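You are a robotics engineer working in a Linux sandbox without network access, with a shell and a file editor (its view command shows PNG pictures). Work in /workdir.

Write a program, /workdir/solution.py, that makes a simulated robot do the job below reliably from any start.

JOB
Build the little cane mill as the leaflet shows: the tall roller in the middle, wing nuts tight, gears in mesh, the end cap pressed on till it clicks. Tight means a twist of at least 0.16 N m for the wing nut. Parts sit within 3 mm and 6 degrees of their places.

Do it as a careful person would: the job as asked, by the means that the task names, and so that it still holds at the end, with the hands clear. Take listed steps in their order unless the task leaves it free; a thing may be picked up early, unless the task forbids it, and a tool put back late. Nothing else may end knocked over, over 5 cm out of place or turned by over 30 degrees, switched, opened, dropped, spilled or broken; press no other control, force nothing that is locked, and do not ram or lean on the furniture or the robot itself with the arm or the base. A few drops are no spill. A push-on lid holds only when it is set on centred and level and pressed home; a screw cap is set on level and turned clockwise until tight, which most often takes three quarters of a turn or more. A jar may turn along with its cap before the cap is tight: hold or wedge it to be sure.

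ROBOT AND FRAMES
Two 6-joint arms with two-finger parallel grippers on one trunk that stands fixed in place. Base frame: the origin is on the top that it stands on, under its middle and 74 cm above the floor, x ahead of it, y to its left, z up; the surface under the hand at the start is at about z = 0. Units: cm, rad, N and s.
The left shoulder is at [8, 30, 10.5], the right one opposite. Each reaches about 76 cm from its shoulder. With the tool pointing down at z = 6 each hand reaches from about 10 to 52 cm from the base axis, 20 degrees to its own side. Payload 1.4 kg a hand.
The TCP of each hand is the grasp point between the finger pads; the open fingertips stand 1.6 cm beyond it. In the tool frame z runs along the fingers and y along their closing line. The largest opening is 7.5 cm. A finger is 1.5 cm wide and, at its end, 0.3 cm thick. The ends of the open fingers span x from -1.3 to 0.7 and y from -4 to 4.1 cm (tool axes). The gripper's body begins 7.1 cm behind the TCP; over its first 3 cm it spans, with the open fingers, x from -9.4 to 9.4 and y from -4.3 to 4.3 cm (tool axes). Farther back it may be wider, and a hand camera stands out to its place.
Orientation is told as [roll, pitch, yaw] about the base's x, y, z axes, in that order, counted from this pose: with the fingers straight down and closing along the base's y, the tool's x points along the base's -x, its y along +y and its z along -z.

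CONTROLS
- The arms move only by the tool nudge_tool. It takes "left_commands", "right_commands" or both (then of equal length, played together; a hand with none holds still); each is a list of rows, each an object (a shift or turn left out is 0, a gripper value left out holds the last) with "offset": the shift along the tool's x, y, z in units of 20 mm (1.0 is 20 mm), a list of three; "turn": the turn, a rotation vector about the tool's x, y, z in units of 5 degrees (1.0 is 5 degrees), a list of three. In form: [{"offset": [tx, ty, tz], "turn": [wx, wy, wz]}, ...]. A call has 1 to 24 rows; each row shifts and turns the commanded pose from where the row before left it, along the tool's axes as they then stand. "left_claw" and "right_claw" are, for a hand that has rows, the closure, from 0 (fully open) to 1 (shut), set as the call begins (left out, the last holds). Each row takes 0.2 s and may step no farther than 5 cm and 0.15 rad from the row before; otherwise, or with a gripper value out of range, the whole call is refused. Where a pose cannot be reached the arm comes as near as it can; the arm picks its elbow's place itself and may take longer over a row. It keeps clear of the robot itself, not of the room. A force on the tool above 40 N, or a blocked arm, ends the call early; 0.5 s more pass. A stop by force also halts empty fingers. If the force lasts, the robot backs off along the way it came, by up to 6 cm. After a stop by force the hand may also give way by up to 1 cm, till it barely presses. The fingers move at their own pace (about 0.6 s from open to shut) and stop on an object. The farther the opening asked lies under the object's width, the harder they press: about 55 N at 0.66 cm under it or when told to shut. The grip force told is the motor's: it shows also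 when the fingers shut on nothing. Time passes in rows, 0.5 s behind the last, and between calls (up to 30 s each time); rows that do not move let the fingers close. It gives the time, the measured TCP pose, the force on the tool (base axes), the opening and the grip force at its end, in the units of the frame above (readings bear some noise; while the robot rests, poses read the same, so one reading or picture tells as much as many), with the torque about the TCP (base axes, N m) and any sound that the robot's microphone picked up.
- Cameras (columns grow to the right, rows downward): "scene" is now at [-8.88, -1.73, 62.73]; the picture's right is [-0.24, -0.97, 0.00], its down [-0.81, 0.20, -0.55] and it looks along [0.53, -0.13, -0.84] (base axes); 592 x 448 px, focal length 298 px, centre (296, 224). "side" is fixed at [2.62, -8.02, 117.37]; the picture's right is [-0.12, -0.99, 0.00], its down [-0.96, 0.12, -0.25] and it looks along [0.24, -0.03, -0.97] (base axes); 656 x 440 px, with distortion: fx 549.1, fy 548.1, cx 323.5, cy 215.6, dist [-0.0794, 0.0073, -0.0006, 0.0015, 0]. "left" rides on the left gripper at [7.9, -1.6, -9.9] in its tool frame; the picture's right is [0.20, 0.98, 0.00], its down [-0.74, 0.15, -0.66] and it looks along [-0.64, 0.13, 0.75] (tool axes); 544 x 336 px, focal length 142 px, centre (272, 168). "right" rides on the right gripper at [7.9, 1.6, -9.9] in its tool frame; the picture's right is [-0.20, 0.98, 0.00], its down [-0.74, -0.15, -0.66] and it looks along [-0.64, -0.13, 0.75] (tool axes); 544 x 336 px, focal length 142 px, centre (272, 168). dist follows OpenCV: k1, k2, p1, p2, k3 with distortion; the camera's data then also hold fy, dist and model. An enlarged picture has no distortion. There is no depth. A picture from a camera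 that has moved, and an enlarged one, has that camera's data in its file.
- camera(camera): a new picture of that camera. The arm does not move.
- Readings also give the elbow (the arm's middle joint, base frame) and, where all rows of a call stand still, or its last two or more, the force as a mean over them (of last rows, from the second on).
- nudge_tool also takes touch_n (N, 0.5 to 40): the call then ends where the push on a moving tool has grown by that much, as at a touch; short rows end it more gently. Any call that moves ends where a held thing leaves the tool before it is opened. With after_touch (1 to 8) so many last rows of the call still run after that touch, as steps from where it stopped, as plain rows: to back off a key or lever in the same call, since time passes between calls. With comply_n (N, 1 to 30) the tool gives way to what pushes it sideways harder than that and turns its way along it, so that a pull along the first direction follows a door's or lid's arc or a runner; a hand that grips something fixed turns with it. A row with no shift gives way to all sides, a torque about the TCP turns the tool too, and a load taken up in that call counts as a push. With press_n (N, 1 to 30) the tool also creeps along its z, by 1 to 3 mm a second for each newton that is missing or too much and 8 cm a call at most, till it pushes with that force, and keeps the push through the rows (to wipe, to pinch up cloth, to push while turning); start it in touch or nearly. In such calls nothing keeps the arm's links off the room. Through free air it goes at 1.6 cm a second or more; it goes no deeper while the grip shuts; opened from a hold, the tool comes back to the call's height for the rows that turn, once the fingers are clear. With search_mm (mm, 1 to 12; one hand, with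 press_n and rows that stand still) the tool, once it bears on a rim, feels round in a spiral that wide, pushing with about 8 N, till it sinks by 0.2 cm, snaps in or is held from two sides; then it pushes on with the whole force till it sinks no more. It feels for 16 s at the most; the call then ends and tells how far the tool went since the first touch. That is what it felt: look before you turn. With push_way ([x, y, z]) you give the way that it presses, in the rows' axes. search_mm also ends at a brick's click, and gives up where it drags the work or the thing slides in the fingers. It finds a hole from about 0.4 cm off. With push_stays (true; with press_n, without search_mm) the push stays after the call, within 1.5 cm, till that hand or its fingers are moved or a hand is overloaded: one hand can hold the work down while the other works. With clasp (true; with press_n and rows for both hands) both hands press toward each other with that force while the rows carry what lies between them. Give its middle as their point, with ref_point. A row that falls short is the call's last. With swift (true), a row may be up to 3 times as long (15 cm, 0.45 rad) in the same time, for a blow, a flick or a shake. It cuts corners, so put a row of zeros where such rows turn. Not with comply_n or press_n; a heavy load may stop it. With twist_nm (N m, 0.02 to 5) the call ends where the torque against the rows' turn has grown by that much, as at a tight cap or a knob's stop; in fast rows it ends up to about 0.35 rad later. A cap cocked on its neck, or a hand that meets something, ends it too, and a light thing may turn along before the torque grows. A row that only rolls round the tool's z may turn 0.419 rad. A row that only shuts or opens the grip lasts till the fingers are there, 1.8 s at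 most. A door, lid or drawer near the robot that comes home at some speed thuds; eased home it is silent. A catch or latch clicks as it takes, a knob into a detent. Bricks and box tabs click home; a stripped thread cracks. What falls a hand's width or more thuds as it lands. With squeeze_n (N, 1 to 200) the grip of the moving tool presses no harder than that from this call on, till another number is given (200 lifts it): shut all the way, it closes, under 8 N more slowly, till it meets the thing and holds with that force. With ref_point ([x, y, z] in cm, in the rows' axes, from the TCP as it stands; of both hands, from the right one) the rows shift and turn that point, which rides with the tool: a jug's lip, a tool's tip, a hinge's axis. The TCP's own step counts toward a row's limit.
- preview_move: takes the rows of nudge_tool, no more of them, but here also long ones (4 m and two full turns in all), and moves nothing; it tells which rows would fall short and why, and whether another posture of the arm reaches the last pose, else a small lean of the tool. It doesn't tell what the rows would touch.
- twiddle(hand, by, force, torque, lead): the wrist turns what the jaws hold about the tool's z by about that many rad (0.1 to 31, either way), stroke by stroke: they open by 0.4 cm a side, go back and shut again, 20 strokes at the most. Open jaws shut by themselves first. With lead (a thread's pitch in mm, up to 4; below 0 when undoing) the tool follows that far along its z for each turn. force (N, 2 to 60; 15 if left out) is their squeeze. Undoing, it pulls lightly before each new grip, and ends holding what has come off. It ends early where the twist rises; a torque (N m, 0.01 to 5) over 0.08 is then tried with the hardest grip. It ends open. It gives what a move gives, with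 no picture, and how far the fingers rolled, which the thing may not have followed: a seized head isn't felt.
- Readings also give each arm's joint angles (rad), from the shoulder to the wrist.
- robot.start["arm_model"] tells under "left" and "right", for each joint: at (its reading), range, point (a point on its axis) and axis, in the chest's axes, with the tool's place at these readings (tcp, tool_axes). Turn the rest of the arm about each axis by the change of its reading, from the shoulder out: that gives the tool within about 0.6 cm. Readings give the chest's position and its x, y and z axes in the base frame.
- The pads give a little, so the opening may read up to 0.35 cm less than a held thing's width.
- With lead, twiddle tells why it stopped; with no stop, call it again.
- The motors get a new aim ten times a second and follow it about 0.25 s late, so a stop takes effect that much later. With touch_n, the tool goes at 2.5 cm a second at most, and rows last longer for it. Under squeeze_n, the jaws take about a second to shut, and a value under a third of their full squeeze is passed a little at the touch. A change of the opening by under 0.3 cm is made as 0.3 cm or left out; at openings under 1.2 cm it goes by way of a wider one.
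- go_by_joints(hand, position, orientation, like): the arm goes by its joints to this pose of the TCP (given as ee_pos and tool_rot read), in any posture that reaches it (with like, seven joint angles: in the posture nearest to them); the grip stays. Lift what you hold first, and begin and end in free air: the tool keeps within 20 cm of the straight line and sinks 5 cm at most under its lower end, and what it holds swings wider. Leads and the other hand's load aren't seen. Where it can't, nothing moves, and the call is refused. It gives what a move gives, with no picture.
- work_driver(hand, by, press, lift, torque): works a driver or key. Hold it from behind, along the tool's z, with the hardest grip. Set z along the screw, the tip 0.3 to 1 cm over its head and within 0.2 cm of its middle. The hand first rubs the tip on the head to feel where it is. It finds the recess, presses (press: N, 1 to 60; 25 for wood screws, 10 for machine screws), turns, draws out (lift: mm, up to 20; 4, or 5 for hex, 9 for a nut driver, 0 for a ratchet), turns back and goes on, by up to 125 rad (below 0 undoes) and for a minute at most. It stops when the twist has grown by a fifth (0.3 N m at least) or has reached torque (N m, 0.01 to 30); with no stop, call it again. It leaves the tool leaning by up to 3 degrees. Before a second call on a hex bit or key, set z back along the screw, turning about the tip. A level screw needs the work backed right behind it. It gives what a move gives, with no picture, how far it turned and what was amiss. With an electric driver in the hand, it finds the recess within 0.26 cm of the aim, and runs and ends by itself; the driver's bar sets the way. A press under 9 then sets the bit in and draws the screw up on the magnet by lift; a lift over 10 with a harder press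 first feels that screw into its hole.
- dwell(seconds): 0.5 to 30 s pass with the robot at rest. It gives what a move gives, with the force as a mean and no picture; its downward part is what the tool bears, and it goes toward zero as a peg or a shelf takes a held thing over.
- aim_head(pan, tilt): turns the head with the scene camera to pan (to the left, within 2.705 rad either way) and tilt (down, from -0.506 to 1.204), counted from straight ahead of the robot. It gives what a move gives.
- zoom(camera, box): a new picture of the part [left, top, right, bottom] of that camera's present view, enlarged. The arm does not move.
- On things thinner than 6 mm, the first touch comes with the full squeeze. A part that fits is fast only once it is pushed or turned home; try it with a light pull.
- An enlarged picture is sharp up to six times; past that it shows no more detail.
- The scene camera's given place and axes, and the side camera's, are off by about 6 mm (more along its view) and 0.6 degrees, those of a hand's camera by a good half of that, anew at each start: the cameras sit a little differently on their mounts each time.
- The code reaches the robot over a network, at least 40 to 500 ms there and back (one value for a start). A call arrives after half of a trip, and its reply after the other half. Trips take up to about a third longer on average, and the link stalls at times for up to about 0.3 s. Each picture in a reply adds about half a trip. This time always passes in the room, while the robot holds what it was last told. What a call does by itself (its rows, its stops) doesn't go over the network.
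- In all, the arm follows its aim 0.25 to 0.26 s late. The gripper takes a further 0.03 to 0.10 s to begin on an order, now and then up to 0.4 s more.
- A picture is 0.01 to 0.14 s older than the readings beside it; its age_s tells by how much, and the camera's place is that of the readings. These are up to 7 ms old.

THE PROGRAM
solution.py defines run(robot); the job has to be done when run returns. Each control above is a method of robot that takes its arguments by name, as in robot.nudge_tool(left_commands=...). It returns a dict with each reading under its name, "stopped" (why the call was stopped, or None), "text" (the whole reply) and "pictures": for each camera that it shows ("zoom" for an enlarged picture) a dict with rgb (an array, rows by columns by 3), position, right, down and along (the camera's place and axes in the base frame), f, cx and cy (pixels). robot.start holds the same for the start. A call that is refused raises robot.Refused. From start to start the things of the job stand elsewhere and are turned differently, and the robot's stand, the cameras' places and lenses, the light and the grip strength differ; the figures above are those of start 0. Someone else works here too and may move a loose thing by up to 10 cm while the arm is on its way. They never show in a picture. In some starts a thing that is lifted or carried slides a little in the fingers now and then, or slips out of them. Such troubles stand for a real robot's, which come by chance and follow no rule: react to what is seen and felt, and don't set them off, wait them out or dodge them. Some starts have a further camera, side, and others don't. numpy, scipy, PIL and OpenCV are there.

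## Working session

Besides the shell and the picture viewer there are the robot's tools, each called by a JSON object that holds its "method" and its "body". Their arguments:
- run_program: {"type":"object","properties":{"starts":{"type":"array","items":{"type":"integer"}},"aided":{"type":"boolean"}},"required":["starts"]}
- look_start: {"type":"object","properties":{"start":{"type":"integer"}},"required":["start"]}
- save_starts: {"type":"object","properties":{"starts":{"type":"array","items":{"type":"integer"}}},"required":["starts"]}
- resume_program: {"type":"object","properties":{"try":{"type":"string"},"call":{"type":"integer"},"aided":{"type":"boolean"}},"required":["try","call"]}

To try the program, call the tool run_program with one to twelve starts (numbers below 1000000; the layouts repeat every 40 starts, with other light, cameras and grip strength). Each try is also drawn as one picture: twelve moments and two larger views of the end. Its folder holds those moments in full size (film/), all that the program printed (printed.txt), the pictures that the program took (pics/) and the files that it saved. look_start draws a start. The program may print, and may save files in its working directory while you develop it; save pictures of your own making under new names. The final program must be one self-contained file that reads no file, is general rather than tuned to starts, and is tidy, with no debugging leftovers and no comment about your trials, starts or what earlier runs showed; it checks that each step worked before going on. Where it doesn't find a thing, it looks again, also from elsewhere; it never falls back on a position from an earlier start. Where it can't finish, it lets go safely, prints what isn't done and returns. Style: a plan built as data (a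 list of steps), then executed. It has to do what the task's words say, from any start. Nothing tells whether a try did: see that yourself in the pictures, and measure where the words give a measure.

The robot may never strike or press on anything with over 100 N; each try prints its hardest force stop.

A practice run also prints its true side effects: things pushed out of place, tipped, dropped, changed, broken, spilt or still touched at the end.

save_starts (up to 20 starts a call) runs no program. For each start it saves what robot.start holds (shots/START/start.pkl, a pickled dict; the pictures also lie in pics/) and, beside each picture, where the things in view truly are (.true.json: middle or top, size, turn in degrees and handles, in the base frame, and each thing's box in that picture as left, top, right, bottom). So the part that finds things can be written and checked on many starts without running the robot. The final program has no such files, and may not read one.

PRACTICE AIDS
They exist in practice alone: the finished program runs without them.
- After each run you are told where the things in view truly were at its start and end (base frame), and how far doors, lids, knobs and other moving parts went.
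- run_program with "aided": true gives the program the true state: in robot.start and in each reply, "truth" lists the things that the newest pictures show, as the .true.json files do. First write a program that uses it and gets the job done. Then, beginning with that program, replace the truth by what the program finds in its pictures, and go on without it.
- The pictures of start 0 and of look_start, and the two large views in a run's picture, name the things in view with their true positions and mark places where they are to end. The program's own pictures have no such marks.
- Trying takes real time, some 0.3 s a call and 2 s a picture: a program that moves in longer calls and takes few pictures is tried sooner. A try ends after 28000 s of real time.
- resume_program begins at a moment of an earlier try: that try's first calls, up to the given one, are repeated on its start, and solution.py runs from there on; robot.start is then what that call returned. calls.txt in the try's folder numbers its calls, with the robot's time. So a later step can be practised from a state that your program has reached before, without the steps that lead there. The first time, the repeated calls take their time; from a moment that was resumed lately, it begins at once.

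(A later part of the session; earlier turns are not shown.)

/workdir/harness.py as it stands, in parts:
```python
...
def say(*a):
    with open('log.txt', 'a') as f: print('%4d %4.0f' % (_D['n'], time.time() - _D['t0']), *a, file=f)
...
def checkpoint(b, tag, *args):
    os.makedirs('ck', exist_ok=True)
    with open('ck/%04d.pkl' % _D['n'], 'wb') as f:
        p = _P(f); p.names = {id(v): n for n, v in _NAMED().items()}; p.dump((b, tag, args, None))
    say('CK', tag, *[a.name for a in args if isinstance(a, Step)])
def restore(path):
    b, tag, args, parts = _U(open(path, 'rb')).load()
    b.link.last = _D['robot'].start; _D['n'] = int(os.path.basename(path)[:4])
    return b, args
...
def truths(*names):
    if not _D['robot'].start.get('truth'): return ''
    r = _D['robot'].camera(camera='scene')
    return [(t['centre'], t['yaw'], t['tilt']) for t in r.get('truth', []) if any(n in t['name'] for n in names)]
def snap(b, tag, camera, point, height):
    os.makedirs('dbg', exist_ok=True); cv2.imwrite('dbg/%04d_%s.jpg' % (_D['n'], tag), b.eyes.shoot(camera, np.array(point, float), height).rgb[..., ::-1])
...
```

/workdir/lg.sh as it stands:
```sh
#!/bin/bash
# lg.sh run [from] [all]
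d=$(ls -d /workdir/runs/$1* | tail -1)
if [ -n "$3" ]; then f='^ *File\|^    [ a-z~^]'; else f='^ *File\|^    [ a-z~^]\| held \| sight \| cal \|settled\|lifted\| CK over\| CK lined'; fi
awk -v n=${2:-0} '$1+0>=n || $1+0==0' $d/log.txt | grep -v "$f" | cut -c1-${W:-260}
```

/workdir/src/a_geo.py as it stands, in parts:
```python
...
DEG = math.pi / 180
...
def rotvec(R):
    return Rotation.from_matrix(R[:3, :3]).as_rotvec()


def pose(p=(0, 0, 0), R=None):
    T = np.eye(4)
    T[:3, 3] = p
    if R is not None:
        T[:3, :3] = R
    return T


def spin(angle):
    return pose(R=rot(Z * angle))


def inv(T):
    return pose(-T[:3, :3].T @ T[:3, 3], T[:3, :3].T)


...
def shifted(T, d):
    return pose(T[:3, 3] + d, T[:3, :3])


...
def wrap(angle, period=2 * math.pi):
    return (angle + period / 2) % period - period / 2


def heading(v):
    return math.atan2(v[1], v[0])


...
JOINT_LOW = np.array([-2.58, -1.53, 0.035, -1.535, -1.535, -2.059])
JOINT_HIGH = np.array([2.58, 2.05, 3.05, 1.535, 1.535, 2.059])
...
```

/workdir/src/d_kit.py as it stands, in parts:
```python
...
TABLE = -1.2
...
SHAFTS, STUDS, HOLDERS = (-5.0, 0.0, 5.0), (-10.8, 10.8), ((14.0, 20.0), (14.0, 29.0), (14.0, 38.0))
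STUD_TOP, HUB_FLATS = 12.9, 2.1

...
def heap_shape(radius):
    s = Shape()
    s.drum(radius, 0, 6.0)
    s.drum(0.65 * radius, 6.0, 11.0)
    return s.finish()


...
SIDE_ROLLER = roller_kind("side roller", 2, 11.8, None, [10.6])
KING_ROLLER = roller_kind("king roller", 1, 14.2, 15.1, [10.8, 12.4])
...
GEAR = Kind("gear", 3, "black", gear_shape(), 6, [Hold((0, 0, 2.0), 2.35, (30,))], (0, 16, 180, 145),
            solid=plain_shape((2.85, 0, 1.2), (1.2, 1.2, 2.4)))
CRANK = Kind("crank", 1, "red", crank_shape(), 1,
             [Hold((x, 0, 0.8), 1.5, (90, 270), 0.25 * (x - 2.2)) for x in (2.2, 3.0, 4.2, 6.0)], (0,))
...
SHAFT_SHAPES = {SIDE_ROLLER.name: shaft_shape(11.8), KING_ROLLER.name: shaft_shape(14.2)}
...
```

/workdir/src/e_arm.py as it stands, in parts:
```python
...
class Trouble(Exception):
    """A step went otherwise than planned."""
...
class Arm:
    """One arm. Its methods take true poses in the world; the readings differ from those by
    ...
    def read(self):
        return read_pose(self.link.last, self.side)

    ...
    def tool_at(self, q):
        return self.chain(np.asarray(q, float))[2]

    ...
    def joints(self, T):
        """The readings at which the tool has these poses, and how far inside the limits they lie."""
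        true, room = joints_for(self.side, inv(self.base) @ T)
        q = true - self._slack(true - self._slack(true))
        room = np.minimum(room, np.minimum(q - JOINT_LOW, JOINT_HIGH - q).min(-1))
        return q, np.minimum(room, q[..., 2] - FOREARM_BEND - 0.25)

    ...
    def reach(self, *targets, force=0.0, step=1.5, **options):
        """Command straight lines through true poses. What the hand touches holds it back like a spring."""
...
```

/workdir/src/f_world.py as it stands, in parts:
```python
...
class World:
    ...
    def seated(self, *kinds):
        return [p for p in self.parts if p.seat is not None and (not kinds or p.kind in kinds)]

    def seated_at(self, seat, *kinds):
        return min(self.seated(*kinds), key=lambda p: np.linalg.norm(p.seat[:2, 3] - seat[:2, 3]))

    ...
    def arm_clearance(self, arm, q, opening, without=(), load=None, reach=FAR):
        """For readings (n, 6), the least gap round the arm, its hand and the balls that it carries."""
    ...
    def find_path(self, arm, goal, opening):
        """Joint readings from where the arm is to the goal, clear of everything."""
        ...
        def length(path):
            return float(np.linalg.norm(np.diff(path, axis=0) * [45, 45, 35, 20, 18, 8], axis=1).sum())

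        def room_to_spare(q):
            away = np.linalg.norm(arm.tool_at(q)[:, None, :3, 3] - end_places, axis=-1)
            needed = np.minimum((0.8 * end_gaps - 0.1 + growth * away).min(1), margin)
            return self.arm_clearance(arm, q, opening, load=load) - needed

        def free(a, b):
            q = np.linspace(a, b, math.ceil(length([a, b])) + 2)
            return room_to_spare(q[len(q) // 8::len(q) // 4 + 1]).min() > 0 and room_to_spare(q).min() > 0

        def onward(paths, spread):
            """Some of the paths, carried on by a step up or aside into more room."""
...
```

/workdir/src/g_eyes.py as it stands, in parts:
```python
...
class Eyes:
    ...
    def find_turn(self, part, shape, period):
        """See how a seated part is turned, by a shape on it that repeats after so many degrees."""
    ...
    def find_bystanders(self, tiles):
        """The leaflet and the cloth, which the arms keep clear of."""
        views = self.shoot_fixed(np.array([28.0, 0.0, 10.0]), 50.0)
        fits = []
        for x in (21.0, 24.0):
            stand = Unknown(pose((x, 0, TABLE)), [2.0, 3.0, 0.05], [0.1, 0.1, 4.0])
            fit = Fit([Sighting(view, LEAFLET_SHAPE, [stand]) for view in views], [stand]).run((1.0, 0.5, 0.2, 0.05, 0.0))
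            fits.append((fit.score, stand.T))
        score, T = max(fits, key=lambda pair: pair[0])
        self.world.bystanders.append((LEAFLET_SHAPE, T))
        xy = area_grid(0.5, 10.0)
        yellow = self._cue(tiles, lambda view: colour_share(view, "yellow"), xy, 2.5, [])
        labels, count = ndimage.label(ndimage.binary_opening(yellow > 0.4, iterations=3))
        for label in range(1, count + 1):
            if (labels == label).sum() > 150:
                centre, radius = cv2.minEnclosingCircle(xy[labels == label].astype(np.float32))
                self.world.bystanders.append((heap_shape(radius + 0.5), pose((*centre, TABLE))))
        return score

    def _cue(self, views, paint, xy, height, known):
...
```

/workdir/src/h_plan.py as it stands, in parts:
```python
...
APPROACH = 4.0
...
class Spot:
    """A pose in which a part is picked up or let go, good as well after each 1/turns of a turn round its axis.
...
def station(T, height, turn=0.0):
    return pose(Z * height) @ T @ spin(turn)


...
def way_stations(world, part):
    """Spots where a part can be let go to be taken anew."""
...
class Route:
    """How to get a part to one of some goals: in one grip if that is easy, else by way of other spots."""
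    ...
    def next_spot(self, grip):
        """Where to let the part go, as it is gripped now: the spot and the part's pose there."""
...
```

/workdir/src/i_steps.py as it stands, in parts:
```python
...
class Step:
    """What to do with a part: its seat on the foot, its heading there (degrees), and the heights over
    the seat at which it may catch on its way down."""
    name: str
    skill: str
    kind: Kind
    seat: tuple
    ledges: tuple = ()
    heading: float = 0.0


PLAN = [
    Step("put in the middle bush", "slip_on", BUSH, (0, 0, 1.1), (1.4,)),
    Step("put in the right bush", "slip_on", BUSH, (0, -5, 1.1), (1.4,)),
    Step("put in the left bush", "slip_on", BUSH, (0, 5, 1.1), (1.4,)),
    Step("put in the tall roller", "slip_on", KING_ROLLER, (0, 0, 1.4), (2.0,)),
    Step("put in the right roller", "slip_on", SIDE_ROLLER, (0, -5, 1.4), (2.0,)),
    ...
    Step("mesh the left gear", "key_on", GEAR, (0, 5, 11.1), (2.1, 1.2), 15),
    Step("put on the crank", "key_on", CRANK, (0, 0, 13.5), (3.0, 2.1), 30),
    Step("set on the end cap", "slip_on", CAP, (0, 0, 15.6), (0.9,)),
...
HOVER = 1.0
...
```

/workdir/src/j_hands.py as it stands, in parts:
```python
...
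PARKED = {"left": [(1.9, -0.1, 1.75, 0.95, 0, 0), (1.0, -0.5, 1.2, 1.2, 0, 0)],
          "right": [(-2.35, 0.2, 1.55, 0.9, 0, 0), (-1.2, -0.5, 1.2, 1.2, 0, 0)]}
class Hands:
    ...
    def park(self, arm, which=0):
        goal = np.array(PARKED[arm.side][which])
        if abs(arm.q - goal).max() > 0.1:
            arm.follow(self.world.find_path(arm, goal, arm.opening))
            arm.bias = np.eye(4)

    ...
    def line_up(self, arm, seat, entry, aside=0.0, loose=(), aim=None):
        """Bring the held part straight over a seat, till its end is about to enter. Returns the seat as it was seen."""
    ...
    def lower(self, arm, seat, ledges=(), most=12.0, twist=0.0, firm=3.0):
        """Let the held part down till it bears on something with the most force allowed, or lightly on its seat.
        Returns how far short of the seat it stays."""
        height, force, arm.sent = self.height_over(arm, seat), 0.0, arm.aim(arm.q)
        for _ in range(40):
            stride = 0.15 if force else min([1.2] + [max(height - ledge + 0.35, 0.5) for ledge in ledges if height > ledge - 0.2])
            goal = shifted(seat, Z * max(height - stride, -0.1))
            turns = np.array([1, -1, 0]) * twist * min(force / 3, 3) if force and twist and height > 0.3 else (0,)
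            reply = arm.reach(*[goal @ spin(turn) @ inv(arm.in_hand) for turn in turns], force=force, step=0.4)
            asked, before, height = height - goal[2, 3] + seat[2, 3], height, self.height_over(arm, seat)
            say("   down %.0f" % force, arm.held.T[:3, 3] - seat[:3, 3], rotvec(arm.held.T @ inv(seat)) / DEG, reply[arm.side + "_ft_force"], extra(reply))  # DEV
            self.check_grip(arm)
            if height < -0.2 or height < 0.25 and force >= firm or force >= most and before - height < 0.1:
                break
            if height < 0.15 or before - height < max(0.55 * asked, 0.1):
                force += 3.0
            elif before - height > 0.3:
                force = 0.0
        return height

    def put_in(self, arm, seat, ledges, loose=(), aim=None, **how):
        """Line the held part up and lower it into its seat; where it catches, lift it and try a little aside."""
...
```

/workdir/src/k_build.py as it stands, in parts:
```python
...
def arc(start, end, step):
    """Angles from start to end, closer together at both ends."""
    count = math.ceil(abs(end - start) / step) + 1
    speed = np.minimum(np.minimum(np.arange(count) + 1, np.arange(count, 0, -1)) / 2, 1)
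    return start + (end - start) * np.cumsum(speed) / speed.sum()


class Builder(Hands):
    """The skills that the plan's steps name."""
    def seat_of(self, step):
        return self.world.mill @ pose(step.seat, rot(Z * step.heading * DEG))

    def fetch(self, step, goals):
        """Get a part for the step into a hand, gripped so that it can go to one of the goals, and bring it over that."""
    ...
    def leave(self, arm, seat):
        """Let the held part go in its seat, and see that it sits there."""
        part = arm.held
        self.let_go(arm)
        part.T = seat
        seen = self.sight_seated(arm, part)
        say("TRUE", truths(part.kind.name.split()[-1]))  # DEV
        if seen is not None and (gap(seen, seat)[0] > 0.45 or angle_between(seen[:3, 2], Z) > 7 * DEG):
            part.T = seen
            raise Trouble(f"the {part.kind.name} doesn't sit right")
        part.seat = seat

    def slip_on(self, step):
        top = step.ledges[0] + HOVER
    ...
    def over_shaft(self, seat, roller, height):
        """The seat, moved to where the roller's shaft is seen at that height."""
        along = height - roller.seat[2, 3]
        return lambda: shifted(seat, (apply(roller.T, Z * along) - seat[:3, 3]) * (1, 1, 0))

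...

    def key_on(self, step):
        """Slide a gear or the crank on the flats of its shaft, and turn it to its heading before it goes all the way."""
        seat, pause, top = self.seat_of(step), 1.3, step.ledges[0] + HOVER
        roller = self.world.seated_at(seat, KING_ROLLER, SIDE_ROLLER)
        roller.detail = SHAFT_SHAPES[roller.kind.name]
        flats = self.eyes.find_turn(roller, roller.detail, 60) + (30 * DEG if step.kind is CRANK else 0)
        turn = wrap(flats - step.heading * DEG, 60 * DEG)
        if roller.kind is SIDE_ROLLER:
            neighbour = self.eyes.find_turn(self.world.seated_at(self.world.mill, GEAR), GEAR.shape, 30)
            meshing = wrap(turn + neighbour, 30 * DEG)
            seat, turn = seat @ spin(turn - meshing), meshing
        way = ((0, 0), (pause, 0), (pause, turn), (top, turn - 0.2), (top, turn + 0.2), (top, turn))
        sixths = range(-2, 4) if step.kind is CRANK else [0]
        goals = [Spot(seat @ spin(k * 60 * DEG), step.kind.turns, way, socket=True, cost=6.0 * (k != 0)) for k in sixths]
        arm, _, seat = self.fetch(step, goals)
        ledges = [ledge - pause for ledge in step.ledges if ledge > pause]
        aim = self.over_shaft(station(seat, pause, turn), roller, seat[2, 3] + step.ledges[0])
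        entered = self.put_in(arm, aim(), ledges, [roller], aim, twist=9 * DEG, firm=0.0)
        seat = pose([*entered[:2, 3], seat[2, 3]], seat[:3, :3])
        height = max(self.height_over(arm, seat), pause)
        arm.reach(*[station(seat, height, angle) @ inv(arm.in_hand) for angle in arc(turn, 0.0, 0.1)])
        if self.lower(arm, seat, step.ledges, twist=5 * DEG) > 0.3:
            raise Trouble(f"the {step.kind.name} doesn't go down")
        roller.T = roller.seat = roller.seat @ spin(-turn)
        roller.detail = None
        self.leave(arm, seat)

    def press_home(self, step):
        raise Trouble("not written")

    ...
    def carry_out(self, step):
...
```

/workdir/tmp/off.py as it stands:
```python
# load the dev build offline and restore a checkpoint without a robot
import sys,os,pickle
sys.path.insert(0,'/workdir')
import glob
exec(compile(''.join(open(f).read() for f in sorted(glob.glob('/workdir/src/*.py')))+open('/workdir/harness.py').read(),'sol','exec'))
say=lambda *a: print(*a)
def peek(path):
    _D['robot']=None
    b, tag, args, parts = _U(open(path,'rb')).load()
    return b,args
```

View /workdir/tmp/a.png

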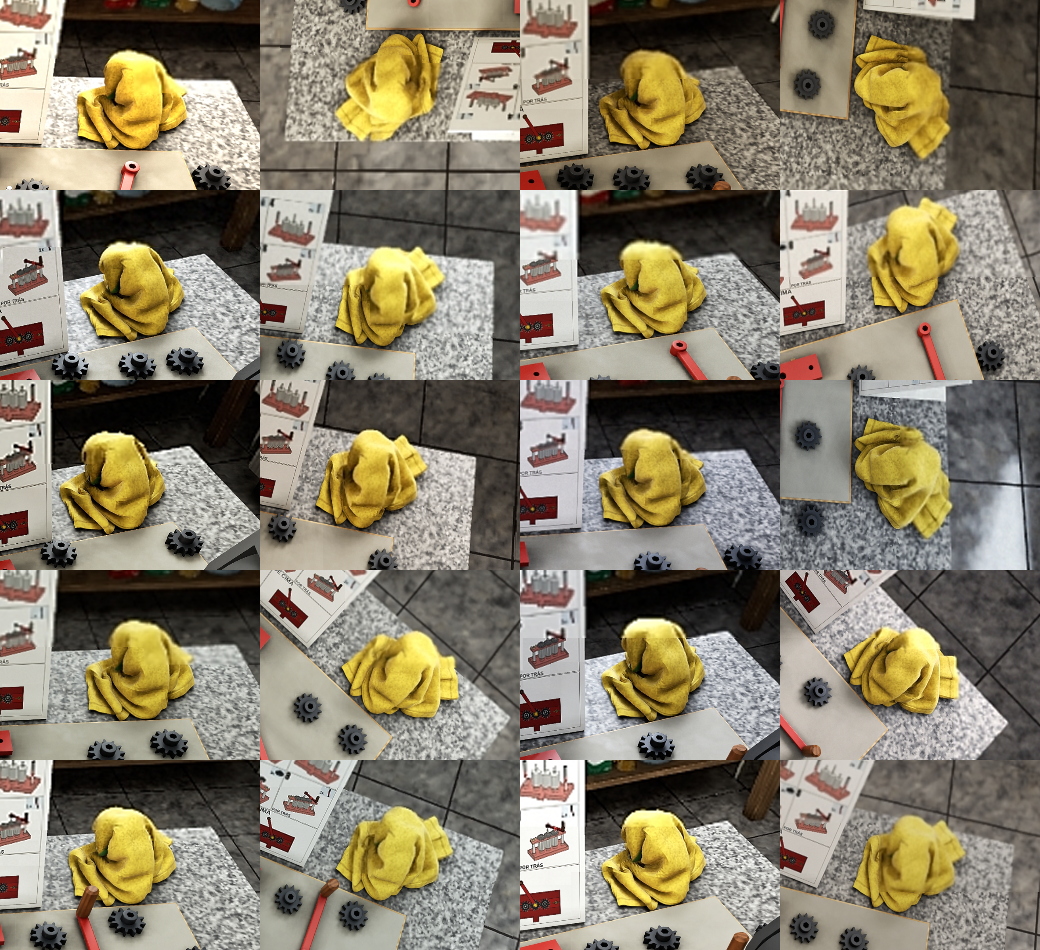

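```bash
cd /workdir && cat > ed.py <<'E'
def sub(f,a,b,n=1):
    f='/workdir/src/'+f if '/' not in f else f
    s=open(f).read(); assert s.count(a)>=1,(f,a); assert n==0 or s.count(a)==1,('many',f,a); open(f,'w').write(s.replace(a,b))
def between(f,a,b,new):
    f='/workdir/src/'+f if '/' not in f else f
    s=open(f).read(); i=s.index(a); j=s.index(b,i) if b else len(s); open(f,'w').write(s[:i]+new+s[j:])
E
python3 - <<'E'
from ed import *
between('g_eyes.py',"        for label in range(1, count + 1):","        return score\n","""        for patch in (xy[labels == label] for label in range(1, count + 1)):
            if len(patch) > 150:
                centre = cv2.minEnclosingCircle(patch.astype(np.float32))[0]
                self.world.bystanders.append((heap_shape(0.5 + 0.5 * math.sqrt(len(patch) / math.pi)), pose((*centre, TABLE))))
""")
sub('f_world.py',"needed = np.minimum((0.8 * end_gaps - 0.1 + growth * away).min(1), margin)","needed = np.minimum((end_gaps - 0.2 * abs(end_gaps) - 0.1 + growth * away).min(1), margin)")
E
cat > exp/x.py <<'E'
def experiment(robot):
    b, (step,) = restore('/workdir/runs/033_start20/ck/0886.pkl')
    w = b.world; w.bystanders[-1] = (heap_shape(10.8), w.bystanders[-1][1])
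    for s in PLAN[15:17]: b.carry_out(s)
    step = PLAN[17]
    checkpoint(b, 'step', step)
    top = step.ledges[0] + HOVER
    arm, _, seat = b.fetch(step, [Spot(b.seat_of(step), 24, ((0, 0), (top / 2, 0), (top, 0)), socket=True)])
    seat = b.line_up(arm, seat, 0.9)
    checkpoint(b, 'lined', arm.side, seat)
    say(b.lower(arm, shifted(seat, -0.5 * Z), (1.4,), most=12))
    say('TRUE', truths('cap', 'crank'))
    checkpoint(b, 'low', arm.side, seat)
    snap(b, 'cap', arm.side, seat[:3, 3], 6); snap(b, 'cap', 'scene', seat[:3, 3], 6)
E
python3 build.py dev exp/x.py
```

```text
2482 lines
```

{"method": "resume_program", "body": {"try": "033_start20", "call": 886, "aided": true}}

```text
start 20: the program ran to its end; ended at 1405 s after 145 calls; force stops 0; side effects: none; picture: runs/034_start20/film.png
truly, at the start (base frame, cm): bronze bush middle [32.7, 28.1, 2.4], turned -125.0 degrees; side roller middle [49.1, 31.4, 7.1], turned -27.0 degrees; iron gear middle [46.1, -37.2, 2.4], turned -40.0 degrees; bronze bush middle [22.7, 15.7, 2.4], turned 103.0 degrees; king roller middle [46.5, 8.0, 8.9], turned -90.0 degrees; iron gear middle [49.1, -50.8, 2.4], turned 175.0 degrees; bronze bush middle [22.8, 24.3, 2.4], turned -6.0 degrees; side roller middle [46.5, 17.0, 7.2], turned -90.0 degrees; iron gear middle [33.9, -55.4, 2.4], turned -62.0 degrees; spacer tube middle [27.0, 16.0, 5.0], turned -90.0 degrees; spacer tube middle [27.0, 8.0, 5.0], turned -90.0 degrees; bridge plate middle [47.5, -12.0, 2.5], turned -90.0 degrees; mill crank middle [32.9, -37.8, 4.7], turned 100.0 degrees; wing nut middle [17.1, -27.1, 1.1], turned -118.0 degrees; wing nut middle [25.2, -57.4, 1.1], turned 36.0 degrees; end cap middle [17.3, -47.3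, 0.8], turned 128.0 degrees
truly, at the end (base frame, cm): side roller middle [32.4, -16.9, 8.5], turned -63.0 degrees; iron gear middle [32.5, -11.9, 13.5], turned 36.0 degrees; king roller middle [32.5, -11.9, 10.2], turned -90.0 degrees; iron gear middle [32.6, -7.0, 13.5], turned -111.0 degrees; side roller middle [32.6, -7.0, 8.5], turned -117.0 degrees; iron gear middle [32.4, -16.9, 13.5], turned 66.0 degrees; spacer tube middle [32.4, -1.2, 7.5], turned -120.0 degrees; spacer tube middle [32.6, -22.7, 7.5], turned -132.0 degrees; bridge plate middle [32.5, -11.9, 11.8], turned -90.0 degrees; mill crank middle [14.5, 8.7, 3.5], turned 90.0 degrees; wing nut middle [32.5, -1.2, 13.3], turned -136.0 degrees; wing nut middle [32.5, -22.8, 13.3], turned 144.0 degrees; mill foot middle [31.3, -12.0, 7.7], turned -90.0 degrees; mill board middle [36.5, -12.0, 1.7], turned -90.0 degrees
```

```bash
cd /workdir && W=230 ./lg.sh 034 0 all | tail -70
```

```text
 921   39 held gear [0.63 0.  ] [0.63 0.57 0.56] [278, 53, 110] place [ 0.16 -0.01  0.09] [0.48 0.22 0.23] tool [ 0.05  0.07 -0.03] 0.1
 923   48 CK over mesh the left gear
 927   51 held gear [0.51 0.41] [0.52 0.5  0.56 0.54] [450, 185, 261, 108] place [-0. -0.  0.] [-0.48 -0.04 -0.21] tool [ 0.02 -0.15  0.07] 0.4
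 927   51   off [-0.23 -0.08  1.12] [-0.35 -0.19 -0.59]
 934   57 held gear [0.51 0.39] [0.51 0.51 0.53 0.56] [450, 185, 262, 136] place [-0. -0.  0.] [ 0.   -0.11  0.07] tool [-0.06  0.07 -0.  ] 0.2
 934   57   off [0.13 0.01 0.33] [-0.12 -0.28  0.32]
 941   65 held gear [0.51 0.41] [0.51 0.5  0.53 0.56] [450, 185, 263, 140] place [0. 0. 0.] [-0.02  0.12 -0.1 ] tool [-0.06  0.05  0.02] 0.1
 941   65   off [0.11 0.08 0.33] [ 0.12 -0.02  0.13]
 941   65 CK lined
 942   69    down 0 [-0.04 -0.01  0.37] [-0.13 -0.05 -0.01] [2.3, 1.9, 0.4] 
 943   74    down 0 [-0.01 -0.06 -0.17] [-0.16 -0.   -0.07] [3.4, 5.4, 1.2] 
 945   84    down 0 [ 0.01 -0.05  0.77] [ 0.05  0.05 -0.16] [3.2, 1.7, -0.7] 
 946   90    down 0 [-0.05 -0.01  0.03] [-0.03  0.19 -0.22] [1.3, 0.6, -1.0] 
 947   95    down 3 [-0.09  0.01 -0.05] [ 0.04  0.04 -0.04] [2.1, 1.8, 4.3] 
 949  103 opened [-0.12  0.05 -0.16] [-0.17 -0.28  0.31]
 953  106 seen gear [0.57 0.43] [0.57 0.59 0.48] [235, 323, 153] place [ 0.05 -0.02 -0.06] [ 0.06  0.34 -0.37] tool [ 0.11 -0.12 -0.02] 0.2
 954  108 TRUE [([32.6, -11.9, 13.5], 53.0, 0), ([32.6, -6.9, 13.5], -129.0, 0), ([32.5, -16.9, 13.5], 51.0, 0)]
 954  108 CK step put on the crank
 956  109 mill 0.66 [244, 68] [-0.04  0.05  0.  ] -0.06
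 958  110 turn king roller ['-30:0.00', '-20:0.00', '-10:0.00', '0:0.00', '10:0.00', '20:0.00'] -> 30.0 [0, 0]
 958  113 route put on the crank right 8.7 [  0.5  -25.91   3.4 ] tilt 0 w 1.5 lean 10 [ 2.48 -0.    2.12]
 962  119 sight crank [0.66 0.54 0.51] [450, 450, 450] part [-0.04  0.06  0.02] tool [ 0.03  0.11 -0.04]
 967  123 at grip None [ 0.06 -0.05  0.02] open 3.32/3.30 [-0.9, 1.0, 0.4]
 968  127 gripped 1.53 of 1.50 51.8 [0.3, 1.0, -0.1]
 969  133 lifted [0.1, -0.3, -2.1] 1.53 [ 0.12 -0.    3.14] [ 0.1   0.27 -0.16 -0.1   0.02  0.1 ]
 972  135 held crank [0.71 0.  ] [0.71 0.55 0.5 ] [224, 204, 182] place [-0.1   0.06 -0.13] [-0.   -0.08  0.04] tool [ 0.04 -0.02 -0.15] 0.4
 974  140    down 0 [-0.13  0.06  2.03] [ 0.12  0.26 -0.18] [-0.2, -0.6, 0.3] 
 975  141    down 0 [-0.13  0.08  1.03] [ 0.12  0.27 -0.29] [-0.1, 0.6, -0.8] 
 976  145    down 0 [-0.19  0.11  0.11] [ 0.07  0.24 -0.34] [-0.2, -0.6, 1.6] 
 977  151    down 3 [-0.15  0.14  0.1 ] [-0.02  0.18 -0.26] [0.6, -3.0, 4.5] 
 979  156 opened [-0.04 -0.07 -0.19] [-0.08  0.18  0.13]
 980  157 route put on the crank right 2.6 [ -4.  -38.    3.5] tilt 0 w 1.5 lean 25 [1.59 0.   2.  ]
 985  163 sight crank [0.62 0.49 0.58] [450, 297, 408] part [-0.1   0.28 -0.21] tool [ 0.23 -0.   -0.22]
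 990  167 at grip None [0.06 0.02 0.  ] open 3.23/3.30 [-0.4, 0.8, -0.7]
 991  171 gripped 1.50 of 1.50 52.6 [0.4, 0.7, 0.5]
 992  175 lifted [0.7, 0.5, -2.7] 1.50 [-0.04 -0.09  3.14] [-0.17  0.42 -0.3   0.22  0.02 -0.19]
 995  177 held crank [0.56 0.  ] [0.56 0.45 0.51] [260, 141, 181] place [-0.06  0.02  0.16] [0.24 1.02 0.48] tool [-0.11 -0.03  0.1 ] 0.7
 997  182 CK over put on the crank
1001  185 held crank [0.48 0.43] [0.42 0.58 0.48 0.51] [260, 150, 251, 144] place [ 0.02 -0.03 -0.13] [-0.18 -0.72 -0.4 ] tool [-0.09 -0.08  0.14] 0.5
1001  185   off [-0.2   0.15  1.1 ] [ 0.15  0.09 -0.64]
1006  190 held crank [0.47 0.42] [0.42 0.57 0.46 0.5 ] [262, 150, 254, 151] place [ 0.   -0.    0.02] [0.08 0.12 0.02] tool [-0.02  0.05 -0.01] 0.1
1006  190   off [0.07 0.06 0.32] [ 0.26  0.03 -0.44]
1006  190 CK lined
1007  192    down 0 [0.02 0.02 1.32] [-0.15  0.2   0.27] [0.9, 0.3, 0.6] 
1008  195    down 0 [0.01 0.03 0.52] [ 0.16 -0.09  0.29] [1.5, 1.5, 3.5] 
1009  202    down 0 [0.1  0.16 0.19] [ 0.4  -0.53  0.36] [1.1, 0.7, 7.3] 
1011  237    down 0 [0.12 0.14 1.03] [ 0.76 -1.16  0.51] [-2.3, -1.8, 17.0] 
1012  253    down 3 [0.05 0.07 0.9 ] [ 0.27 -0.14 -0.46] [-1.6, -0.8, 0.6] 
1013  265    down 3 [0.09 0.09 0.84] [ 0.18 -0.2  -0.51] [0.0, 0.1, 2.3] 
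1014  287    down 6 [0.1  0.02 0.8 ] [ 0.31 -0.26 -0.92] [2.0, 1.4, 6.1] 
1015  327    down 9 [0.11 0.1  0.66] [-0.09 -0.25 -0.9 ] [-2.6, -0.6, 8.1] 
1016  366    down 9 [0.11 0.1  0.61] [ 0.23 -0.18 -1.03] [-0.8, 0.1, 13.8] 
1017  406    down 12 [0.1  0.14 0.53] [ 0.39 -0.14 -0.96] [-1.8, 0.9, 16.7] 
1017  406 TROUBLE the crank doesn't go down
1017  406 CK trouble put on the crank
1024  469    down 0 [-0.04 -0.01  1.91] [-0.06  0.17  0.14] [0.1, 2.5, 0.2] 
1025  470    down 0 [-0.02  0.19  0.93] [0.23 0.09 0.2 ] [0.4, -0.8, 0.9] 
1026  472    down 0 [0.07 0.55 0.34] [1.1  0.08 0.19] [-0.2, 1.3, 1.9] 
1027  473    down 0 [0.06 0.55 0.33] [1.1  0.08 0.19] [-0.4, 0.3, 2.4] 
1028  474    down 3 [-0.    0.52  0.34] [1.03 0.17 0.25] [-0.9, -1.2, -0.1] 
1030  476 opened [-0.32  0.06 -0.01] [-0.35 -0.09 -0.09]
1031  481 Traceback (most recent call last):
<run_path>.Trouble: the crank doesn't go down

During handling of the above exception, another exception occurred:

Traceback (most recent call last):
<run_path>.Trouble: no free way for the right arm

1031  481 END
```

View /workdir/runs/034_start20/film.png

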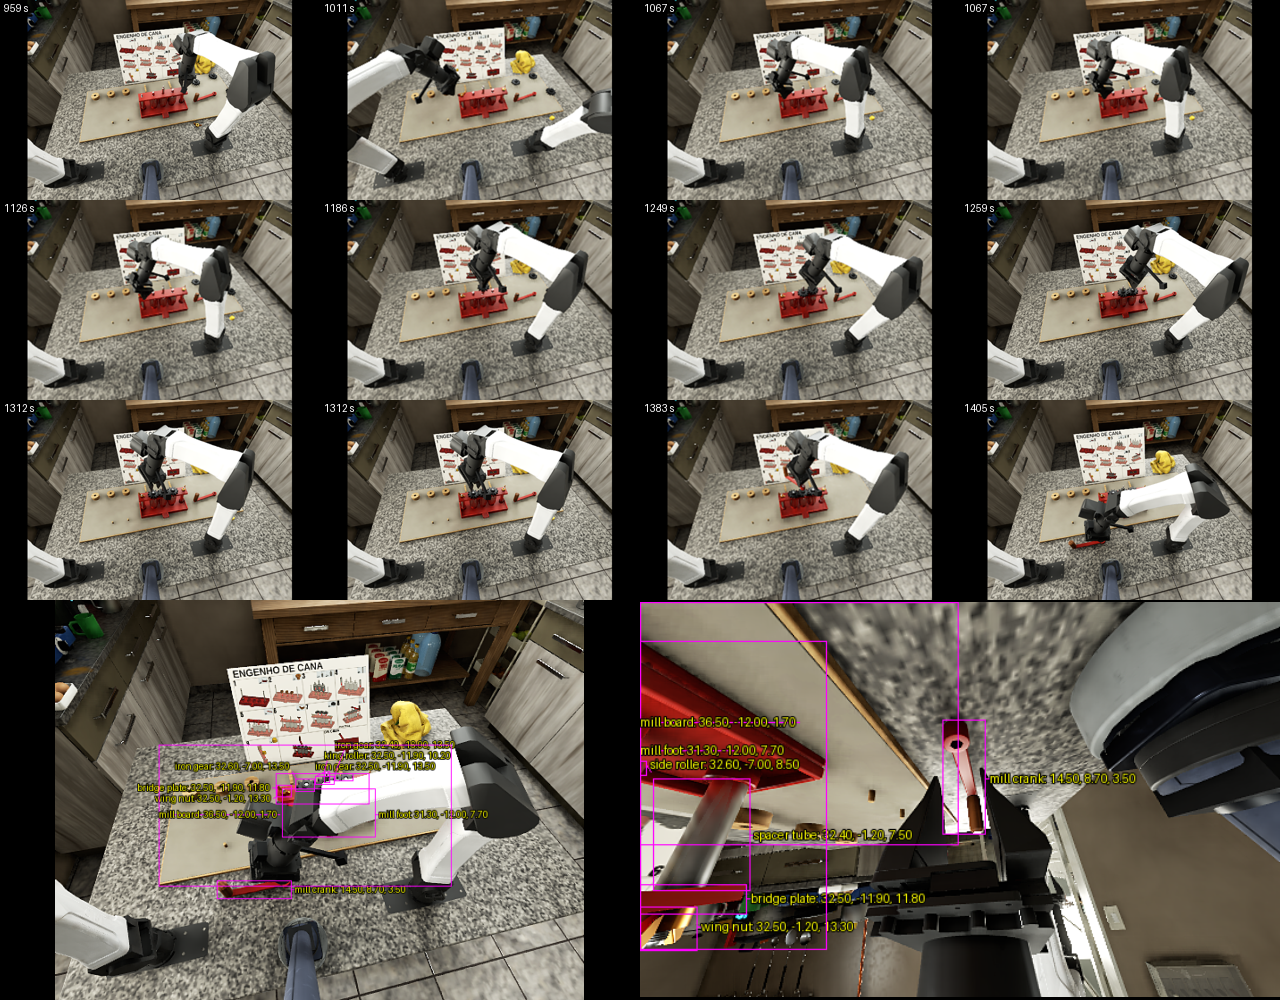

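```bash
cd /workdir && cat > tmp/t9.py <<'E'
exec(open('tmp/off.py').read())
b,(step,)=peek('runs/034_start20/ck/1017.pkl')
w=b.world; arm=w.arms['right']; part=arm.held
t=time.time(); route = Route(w, arm.held, way_stations(w, arm.held)); route.arm, route.width = arm, arm.held_width
spot, T = route.next_spot(inv(arm.in_hand)); print(time.time()-t,T[:3,3],heading(T[:3,0])/DEG)
G=T@inv(arm.in_hand)@pose(-Z*APPROACH); part.T=T; arm.held=None
q0,room=arm.joints(G); print(q0,room)
Arm.q=property(lambda s:q0)
goal=np.array(PARKED['right'][0])
print(w.arm_clearance(arm,np.array([q0,goal]),3.3)); print(w.arm_clearance(arm,np.linspace(q0,goal,30),3.3))
t=time.time()
try: print(w.find_path(arm,goal,3.3),time.time()-t)
except Trouble as e: print(e,time.time()-t)
E
export OMP_NUM_THREADS=1 OPENBLAS_NUM_THREADS=1; python3 tmp/t9.py; tail -3 runs/034_start20/calls.txt | cut -c1-300
```

```text
2.1665985584259033 [-18.   13.4  -1.2] 90.0
[ 1.32 -0.01  2.11  0.52 -0.12 -0.29] 0.9341648428166374
[2.38 3.  ]
[ 2.38  2.84  1.82 -0.71 -2.23 -2.08 -2.34 -1.19 -0.64 -0.18  1.62  2.69  3.    3.    3.    3.    3.    3.    3.    3.    3.    3.    3.    3.    3.    3.    3.    3.    3.    3.  ]
no free way for the right arm 2.7097434997558594
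1029 1402.5 s nudge_tool
1030 1403.5 s nudge_tool
1031 1405.0 s nudge_tool
```

```bash
cd /workdir && python3 - <<'E'
from ed import *
between('f_world.py',"        def onward(paths, spread):",None,'''        def onward(path, spread):
            """Steps up or aside from the end of a path, those that gain the most room first."""
            q, T = path[-1], arm.tool_at(path[-1])
            lifted, room = arm.joints(np.array([shifted(T, Z * height) for height in (2.5, 5, 8, 12)]))
            lifts = rng.uniform(0, 1 + 3 * spread, (24, 1)) * [0, -0.5, -0.2, 0.1, 0, 0]
            vias = np.clip(q + lifts + rng.normal(0, spread, (24, 6)), JOINT_LOW + 0.1, JOINT_HIGH - 0.1)
            vias = np.vstack([lifted[room > 0.03], vias[vias[:, 2] > 0.6]])
            gains = 25 * self.arm_clearance(arm, vias, opening, load=load) + 10 * spread * arm.tool_at(vias)[:, 2, 3].clip(0, 35)
            return [(length(path + [via]) - gain, path + [via]) for via, gain in zip(vias, gains)]

        def grown(paths, spread):
            some = paths[:1] + paths[1:][-6::2] + [paths[i] for i in rng.integers(0, len(paths), len(paths) // 10)]
            longer = sorted((pair for path in some for pair in onward(path, spread)), key=lambda pair: pair[0])
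            return list(itertools.islice((path for _, path in longer[:40] if free(*path[-2:])), 6))

        def straightened(path):
            for i in range(1, len(path) - 1):
                if free(path[i - 1], path[i + 1]):
                    return straightened(path[:i] + path[i + 1:])
            return path

        for growth, margin, rounds in ((0.3, 2.2, 1), (0.12, 1.5, 1), (0.04, 0.8, 3)):
            firsts, lasts = [[start]], [[goal]]
            for spread in (None, *(0.04, 0.15, 0.3, 0.45) * rounds):
                known = len(firsts), len(lasts)
                if spread:
                    firsts, lasts = firsts + grown(firsts, spread), lasts + grown(lasts, spread)
                pairs = [(a, b) for i, a in enumerate(firsts) for j, b in enumerate(lasts)
                         if not spread or i >= known[0] or j >= known[1]]
                for a, b in sorted(pairs, key=lambda ab: length(ab[0] + ab[1][::-1]))[:200]:
                    if free(a[-1], b[-1]):
                        return straightened(a + b[::-1])
        raise Trouble(f"no free way for the {arm.side} arm")
''')
E
cat > tmp/t9.py <<'E'
exec(open('tmp/off.py').read())
b,(step,)=peek('runs/034_start20/ck/1017.pkl')
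w=b.world; w.arms['right'].held=None; rng=np.random.default_rng(0)
for side,arm in w.arms.items():
    q=rng.uniform(JOINT_LOW+.1,JOINT_HIGH-.1,(60000,6)); T=arm.tool_at(q); p=T[:,:3,3]
    ok=(T[:,2,2]<-.4)&(p[:,2]<6)&(p[:,0]>-20)&(p[:,0]<28)&(abs(p[:,1])<50)&(p[:,2]>0)&(q[:,2]>.6)
    q=q[ok]; g=w.arm_clearance(arm,q,3.3); q=q[(g>.3)&(g<2.8)]; print(side,len(q))
    out=[]
    for i in range(25):
        q0=q[i]; goal=np.array(PARKED[side][0]) if i%2 else q[-i-1]
        Arm.q=property(lambda s:q0)
        t=time.time()
        try: n=len(w.find_path(arm,goal,3.3))
        except Trouble as e: n='FAIL'
        out.append('%s/%.1f'%(n,time.time()-t))
    print(*out)
E
export OMP_NUM_THREADS=1 OPENBLAS_NUM_THREADS=1; python3 tmp/t9.py
```

```text
left 119
3/0.1 3/0.1 3/0.0 2/0.0 4/0.1 2/0.0 4/0.3 3/0.1 3/0.1 4/0.4 3/0.1 2/0.0 3/1.6 3/0.1 3/0.1 3/0.1 3/0.2 3/0.1 2/0.6 3/0.1 4/0.1 3/0.3 4/0.2 3/0.1 4/0.4
right 154
4/0.3 3/0.2 4/0.3 4/0.3 4/0.3 2/0.0 3/0.1 2/0.0 2/0.0 2/0.0 4/0.4 2/0.0 4/0.5 3/0.2 3/0.1 3/0.2 3/0.7 2/0.0 3/0.1 3/0.3 4/0.3 3/0.1 4/0.1 3/0.4 4/0.1
```

```bash
cd /workdir && python3 - <<'E'
from ed import *
between('k_build.py',"    def key_on(self, step):","    def press_home",'''    def key_on(self, step):
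        """Slide a gear or the crank on the flats of its shaft, and turn it to its heading before any teeth meet."""
        seat, top = self.seat_of(step), step.ledges[0] + HOVER
        roller = self.world.seated_at(seat, KING_ROLLER, SIDE_ROLLER)
        for arm in self.world.arms.values():
            self.park(arm)
        roller.detail = SHAFT_SHAPES[roller.kind.name]
        flats = self.eyes.find_turn(roller, roller.detail, 60) + (30 * DEG if step.kind is CRANK else 0)
        turn, pause = wrap(flats - step.heading * DEG, 60 * DEG), 0.0
        if roller.kind is SIDE_ROLLER:
            neighbour = self.eyes.find_turn(self.world.seated_at(self.world.mill, GEAR), GEAR.shape, 30)
            meshing, pause = wrap(turn + neighbour, 30 * DEG), step.ledges[1]
            seat, turn = seat @ spin(turn - meshing), meshing
        way = ((0, 0), (pause, 0), (pause, turn), (top, turn - 0.2), (top, turn + 0.2), (top, turn))
        sixths = range(-2, 4) if step.kind is CRANK else [0]
        goals = [Spot(seat @ spin(k * 60 * DEG), step.kind.turns, way, socket=True, cost=6.0 * (k != 0)) for k in sixths]
        arm, _, seat = self.fetch(step, goals)
        ledges = [ledge - pause for ledge in step.ledges if ledge > pause]
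        aim = self.over_shaft(station(seat, pause, turn), roller, seat[2, 3] + step.ledges[0])
        entered = self.put_in(arm, aim(), ledges, [roller], aim, most=step.push, twist=9 * DEG, firm=0.0)
        seat = pose([*entered[:2, 3], seat[2, 3]], seat[:3, :3])
        arm.reach(*[station(seat, pause + 0.1, angle) @ inv(arm.in_hand) for angle in arc(turn, 0.0, 0.1)])
        if self.lower(arm, seat, step.ledges, step.push, twist=5 * DEG) > 0.3:
            raise Trouble(f"the {step.kind.name} doesn't go down")
        roller.T = roller.seat = roller.seat @ spin(-turn)
        roller.detail = None
        self.leave(arm, seat)

''')
sub('i_steps.py',"""    heading: float = 0.0
""","""    heading: float = 0.0
    push: float = 12.0
""")
sub('i_steps.py',"""What to do with a part: its seat on the foot, its heading there (degrees), and the heights over
    the seat at which it may catch on its way down.""","""What to do with a part: its seat on the foot, the heights over the seat at which it may catch
    on its way down, its heading there (degrees) and the most force (N) that it is pushed with.""")
sub('i_steps.py',"(3.0, 2.1), 30)","(3.0, 2.1), 30, 6.0)")
sub('j_hands.py',"twist * min(force / 3, 3)","twist * min(4 * force / most, 3)")
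E
cat > exp/x.py <<'E'
def experiment(robot):
    b, (step,) = restore('/workdir/runs/034_start20/ck/0954.pkl')
    w = b.world
    for s in PLAN[16:17]: b.carry_out(s)
    step = PLAN[17]
    checkpoint(b, 'step', step)
    top = step.ledges[0] + HOVER
    arm, _, seat = b.fetch(step, [Spot(b.seat_of(step), 24, ((0, 0), (top / 2, 0), (top, 0)), socket=True)])
    seat = b.line_up(arm, seat, 0.9)
    checkpoint(b, 'lined', arm.side, seat)
    say(b.lower(arm, shifted(seat, -0.5 * Z), (1.4,), most=12))
    say('TRUE', truths('cap', 'crank'))
    checkpoint(b, 'low', arm.side, seat)
    snap(b, 'cap', arm.side, seat[:3, 3], 6); snap(b, 'cap', 'scene', seat[:3, 3], 6)
E
python3 build.py dev exp/x.py
```

```text
2490 lines
```

{"method": "resume_program", "body": {"try": "034_start20", "call": 954, "aided": true}}

```text
start 20: the program ran to its end; ended at 1391 s after 77 calls; force stops 0; side effects: none; picture: runs/035_start20/film.png
truly, at the start (base frame, cm): bronze bush middle [32.7, 28.1, 2.4], turned -125.0 degrees; side roller middle [49.1, 31.4, 7.1], turned -27.0 degrees; iron gear middle [46.1, -37.2, 2.4], turned -40.0 degrees; bronze bush middle [22.7, 15.7, 2.4], turned 103.0 degrees; king roller middle [46.5, 8.0, 8.9], turned -90.0 degrees; iron gear middle [49.1, -50.8, 2.4], turned 175.0 degrees; bronze bush middle [22.8, 24.3, 2.4], turned -6.0 degrees; side roller middle [46.5, 17.0, 7.2], turned -90.0 degrees; iron gear middle [33.9, -55.4, 2.4], turned -62.0 degrees; spacer tube middle [27.0, 16.0, 5.0], turned -90.0 degrees; spacer tube middle [27.0, 8.0, 5.0], turned -90.0 degrees; bridge plate middle [47.5, -12.0, 2.5], turned -90.0 degrees; mill crank middle [32.9, -37.8, 4.7], turned 100.0 degrees; wing nut middle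 [17.1, -27.1, 1.1], turned -118.0 degrees; wing nut middle [25.2, -57.4, 1.1], turned 36.0 degrees; end cap middle [17.3, -47.3, 0.8], turned 128.0 degrees
truly, at the end (base frame, cm): bronze bush middle [32.6, -11.9, 3.5], turned 180.0 degrees; side roller middle [32.5, -16.9, 8.5], turned -72.0 degrees; iron gear middle [32.6, -11.9, 13.5], turned 49.0 degrees; bronze bush middle [32.5, -16.9, 3.5], turned 79.0 degrees; king roller middle [32.6, -11.9, 10.2], turned -81.0 degrees; iron gear middle [32.6, -6.9, 13.5], turned -127.0 degrees; bronze bush middle [32.5, -6.9, 3.5], turned -81.0 degrees; side roller middle [32.6, -6.9, 8.5], turned -120.0 degrees; iron gear middle [32.5, -16.9, 13.5], turned 51.0 degrees; spacer tube middle [32.4, -1.2, 7.5], turned -120.0 degrees; spacer tube middle [32.6, -22.7, 7.5], turned -132.0 degrees; bridge plate middle [32.5, -11.9, 11.8], turned -90.0 degrees; mill crank middle [37.9, -7.6, 17.9], turned 39.0 degrees; wing nut middle [32.5, -1.2, 13.3], turned -136.0 degrees; wing nut middle [32.5, -22.8, 13.3], turned 144.0 degrees; end cap middle [11.9, -40.1, 0.8], turned 140.0 degrees
```

```bash
cd /workdir && W=200 ./lg.sh 035 0 | tail -70
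```

```text
 954    0 CK step put on the crank
 956    1 mill 0.66 [244, 68] [-0.04  0.05 -0.  ] -0.06
 960    8 turn king roller ['-42:0.49', '-19:0.25', '-12:0.25', '16:0.48', '17:0.48', '17:0.49'] -> 17.4 [242, 248]
 960   11 route put on the crank right 8.6 [  0.5  -25.91   3.4 ] tilt 0 w 1.5 lean 10 [ 2.48 -0.    2.12]
 968   21 at grip None [0.01 0.01 0.04] open 3.32/3.30 [1.3, 0.4, 1.2]
 969   26 gripped 1.51 of 1.50 52.1 [0.4, 0.0, 1.7]
 975   39    down 0 [-0.05  0.08  1.88] [ 0.09 -0.01 -0.06] [-0.1, 0.7, -0.1] 
 976   41    down 0 [-0.02  0.04  0.87] [-0.03 -0.02 -0.09] [-0.6, 0.3, 0.0] 
 977   44    down 0 [0.   0.11 0.12] [ 0.05  0.05 -0.11] [0.7, -2.6, 7.7] 
 978   49    down 3 [-0.03  0.13  0.11] [-0.08 -0.04 -0.08] [-1.8, 0.9, 4.5] 
 980   56 opened [ 0.08 -0.06 -0.1 ] [-0.39 -0.06  0.11]
 981   57 route put on the crank right 2.5 [ -4.  -38.    3.5] tilt 0 w 1.5 lean 20 [1.7  0.   2.05]
 990   67 at grip None [ 0.07 -0.03 -0.01] open 3.20/3.30 [-0.2, -1.2, 0.4]
 991   72 gripped 1.50 of 1.50 52.3 [0.5, -1.3, 1.3]
1000   90   off [-0.44 -0.01  1.1 ] [-0.54  0.97 -1.02]
1006   96   off [0.06 0.14 0.32] [ 0.19 -0.34  0.16]
1012  102   off [-0.06  0.01  0.24] [ 0.32  0.4  -0.01]
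1013  104    down 0 [-0.02 -0.03  2.7 ] [-0.22  0.14  0.02] [1.6, -0.2, 1.1] 
1014  109    down 0 [ 0.   -0.04  1.79] [ 0.16 -0.03 -0.12] [3.8, 2.7, 1.3] 
1015  119    down 0 [-0.01  0.03  0.62] [0.04 0.2  0.04] [1.3, 1.0, 0.5] 
1016  127    down 0 [ 0.04 -0.02  0.02] [ 0.06  0.12 -0.09] [1.8, 1.0, 3.0] 
1018  147    down 0 [-0.02  0.01  0.04] [0.07 0.1  0.  ] [1.8, 0.1, 5.1] 
1019  154    down 3 [-0.03  0.01  0.01] [0.23 0.07 0.04] [1.9, 1.1, 5.9] 
1021  167 opened [-0.11 -0.01 -0.01] [ 0.16 -0.36  0.26]
1025  170 seen crank [0.3  0.37] [0.3  0.27 0.2 ] [271, 290, 171] place [ 0.12  0.04 -0.1 ] [-1.07  2.2  -0.3 ] tool [ 0.07 -0.04  0.09] 0.3
1026  171 TRUE [([37.9, -7.6, 17.9], 39.0, 3)]
1026  171 CK step set on the end cap
1026  172 route set on the end cap right 2.5 [-15.19 -35.3   -0.52] tilt 1 w 2.2 lean 21 [0.   0.5  2.15]
1031  177 Traceback (most recent call last):
<run_path>.Trouble: the end cap is no longer where it was

1031  177 END
```

```bash
cd /workdir && python3 - <<'E'
from ed import *
sub('k_build.py',"""        arm.reach(*[station(seat, pause + 0.1, angle) @ inv(arm.in_hand) for angle in arc(turn, 0.0, 0.1)])
""","""        beyond = -math.copysign(HEX_PLAY, turn)
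        arm.reach(*[station(seat, pause + 0.1, angle) @ inv(arm.in_hand) for angle in (*arc(turn, beyond, 0.1), beyond / 2, 0.0)])
""")
sub('k_build.py',"way = ((0, 0), (pause, 0), (pause, turn),","way = ((0, 0), (pause, -HEX_PLAY), (pause, HEX_PLAY), (pause, turn),")
sub('d_kit.py',"STUD_TOP, HUB_FLATS = 12.9, 2.1","STUD_TOP, HUB_FLATS, HEX_PLAY = 12.9, 2.1, 8 * DEG")
sub('k_build.py',"""        part.seat = seat

    def slip_on""","""        part.T = part.seat = seat if seen is None else seat @ spin(rotvec(inv(seat) @ seen)[2])

    def slip_on""")
E
cat > exp/x.py <<'E'
def trial(b, step):
    top = step.ledges[0] + HOVER
    arm, _, seat = b.fetch(step, [Spot(b.seat_of(step), 24, ((0, 0), (top / 2, 0), (top, 0)), socket=True)])
    seat = b.line_up(arm, seat, 0.9)
    checkpoint(b, 'lined', arm.side, seat)
    say(b.lower(arm, shifted(seat, -0.5 * Z), (1.4,), most=9))
    say('TRUE', truths('cap', 'crank'))
    checkpoint(b, 'low', arm.side, seat)
    snap(b, 'cap', arm.side, seat[:3, 3], 6); snap(b, 'cap', 'scene', seat[:3, 3], 6)
Builder.slip_on = trial
def experiment(robot):
    b, (step,) = restore('/workdir/runs/035_start20/ck/1026.pkl')
    c = b.world.seated(CRANK)[0]; c.T = c.seat = c.seat @ spin(9 * DEG)
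    b.carry_out(step)
E
python3 build.py dev exp/x.py
```

```text
2491 lines
```

{"method": "resume_program", "body": {"try": "035_start20", "call": 1026, "aided": true}}

```text
start 20: the program ran to its end; ended at 1404 s after 46 calls; force stops 0; side effects: none; picture: runs/036_start20/film.png
truly, at the start (base frame, cm): bronze bush middle [32.7, 28.1, 2.4], turned -125.0 degrees; side roller middle [49.1, 31.4, 7.1], turned -27.0 degrees; iron gear middle [46.1, -37.2, 2.4], turned -40.0 degrees; bronze bush middle [22.7, 15.7, 2.4], turned 103.0 degrees; king roller middle [46.5, 8.0, 8.9], turned -90.0 degrees; iron gear middle [49.1, -50.8, 2.4], turned 175.0 degrees; bronze bush middle [22.8, 24.3, 2.4], turned -6.0 degrees; side roller middle [46.5, 17.0, 7.2], turned -90.0 degrees; iron gear middle [33.9, -55.4, 2.4], turned -62.0 degrees; spacer tube middle [27.0, 16.0, 5.0], turned -90.0 degrees; spacer tube middle [27.0, 8.0, 5.0], turned -90.0 degrees; bridge plate middle [47.5, -12.0, 2.5], turned -90.0 degrees; mill crank middle [32.9, -37.8, 4.7], turned 100.0 degrees; wing nut middle [17.1, -27.1, 1.1], turned -118.0 degrees; wing nut middle [25.2, -57.4, 1.1], turned 36.0 degrees; end cap middle [17.3, -47.3, 0.8], turned 128.0 degrees
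truly, at the end (base frame, cm): side roller middle [32.5, -16.9, 8.5], turned -72.0 degrees; iron gear middle [32.6, -11.9, 13.5], turned 49.0 degrees; king roller middle [32.6, -11.9, 10.2], turned -81.0 degrees; iron gear middle [32.6, -6.9, 13.5], turned -127.0 degrees; side roller middle [32.6, -6.9, 8.5], turned -120.0 degrees; iron gear middle [32.5, -16.9, 13.5], turned 51.0 degrees; spacer tube middle [32.4, -1.2, 7.5], turned -120.0 degrees; spacer tube middle [32.6, -22.7, 7.5], turned -132.0 degrees; bridge plate middle [32.5, -11.9, 11.8], turned -90.0 degrees; mill crank middle [37.9, -7.6, 17.9], turned 39.0 degrees; wing nut middle [32.5, -1.2, 13.3], turned -136.0 degrees; wing nut middle [32.5, -22.8, 13.3], turned 144.0 degrees
```

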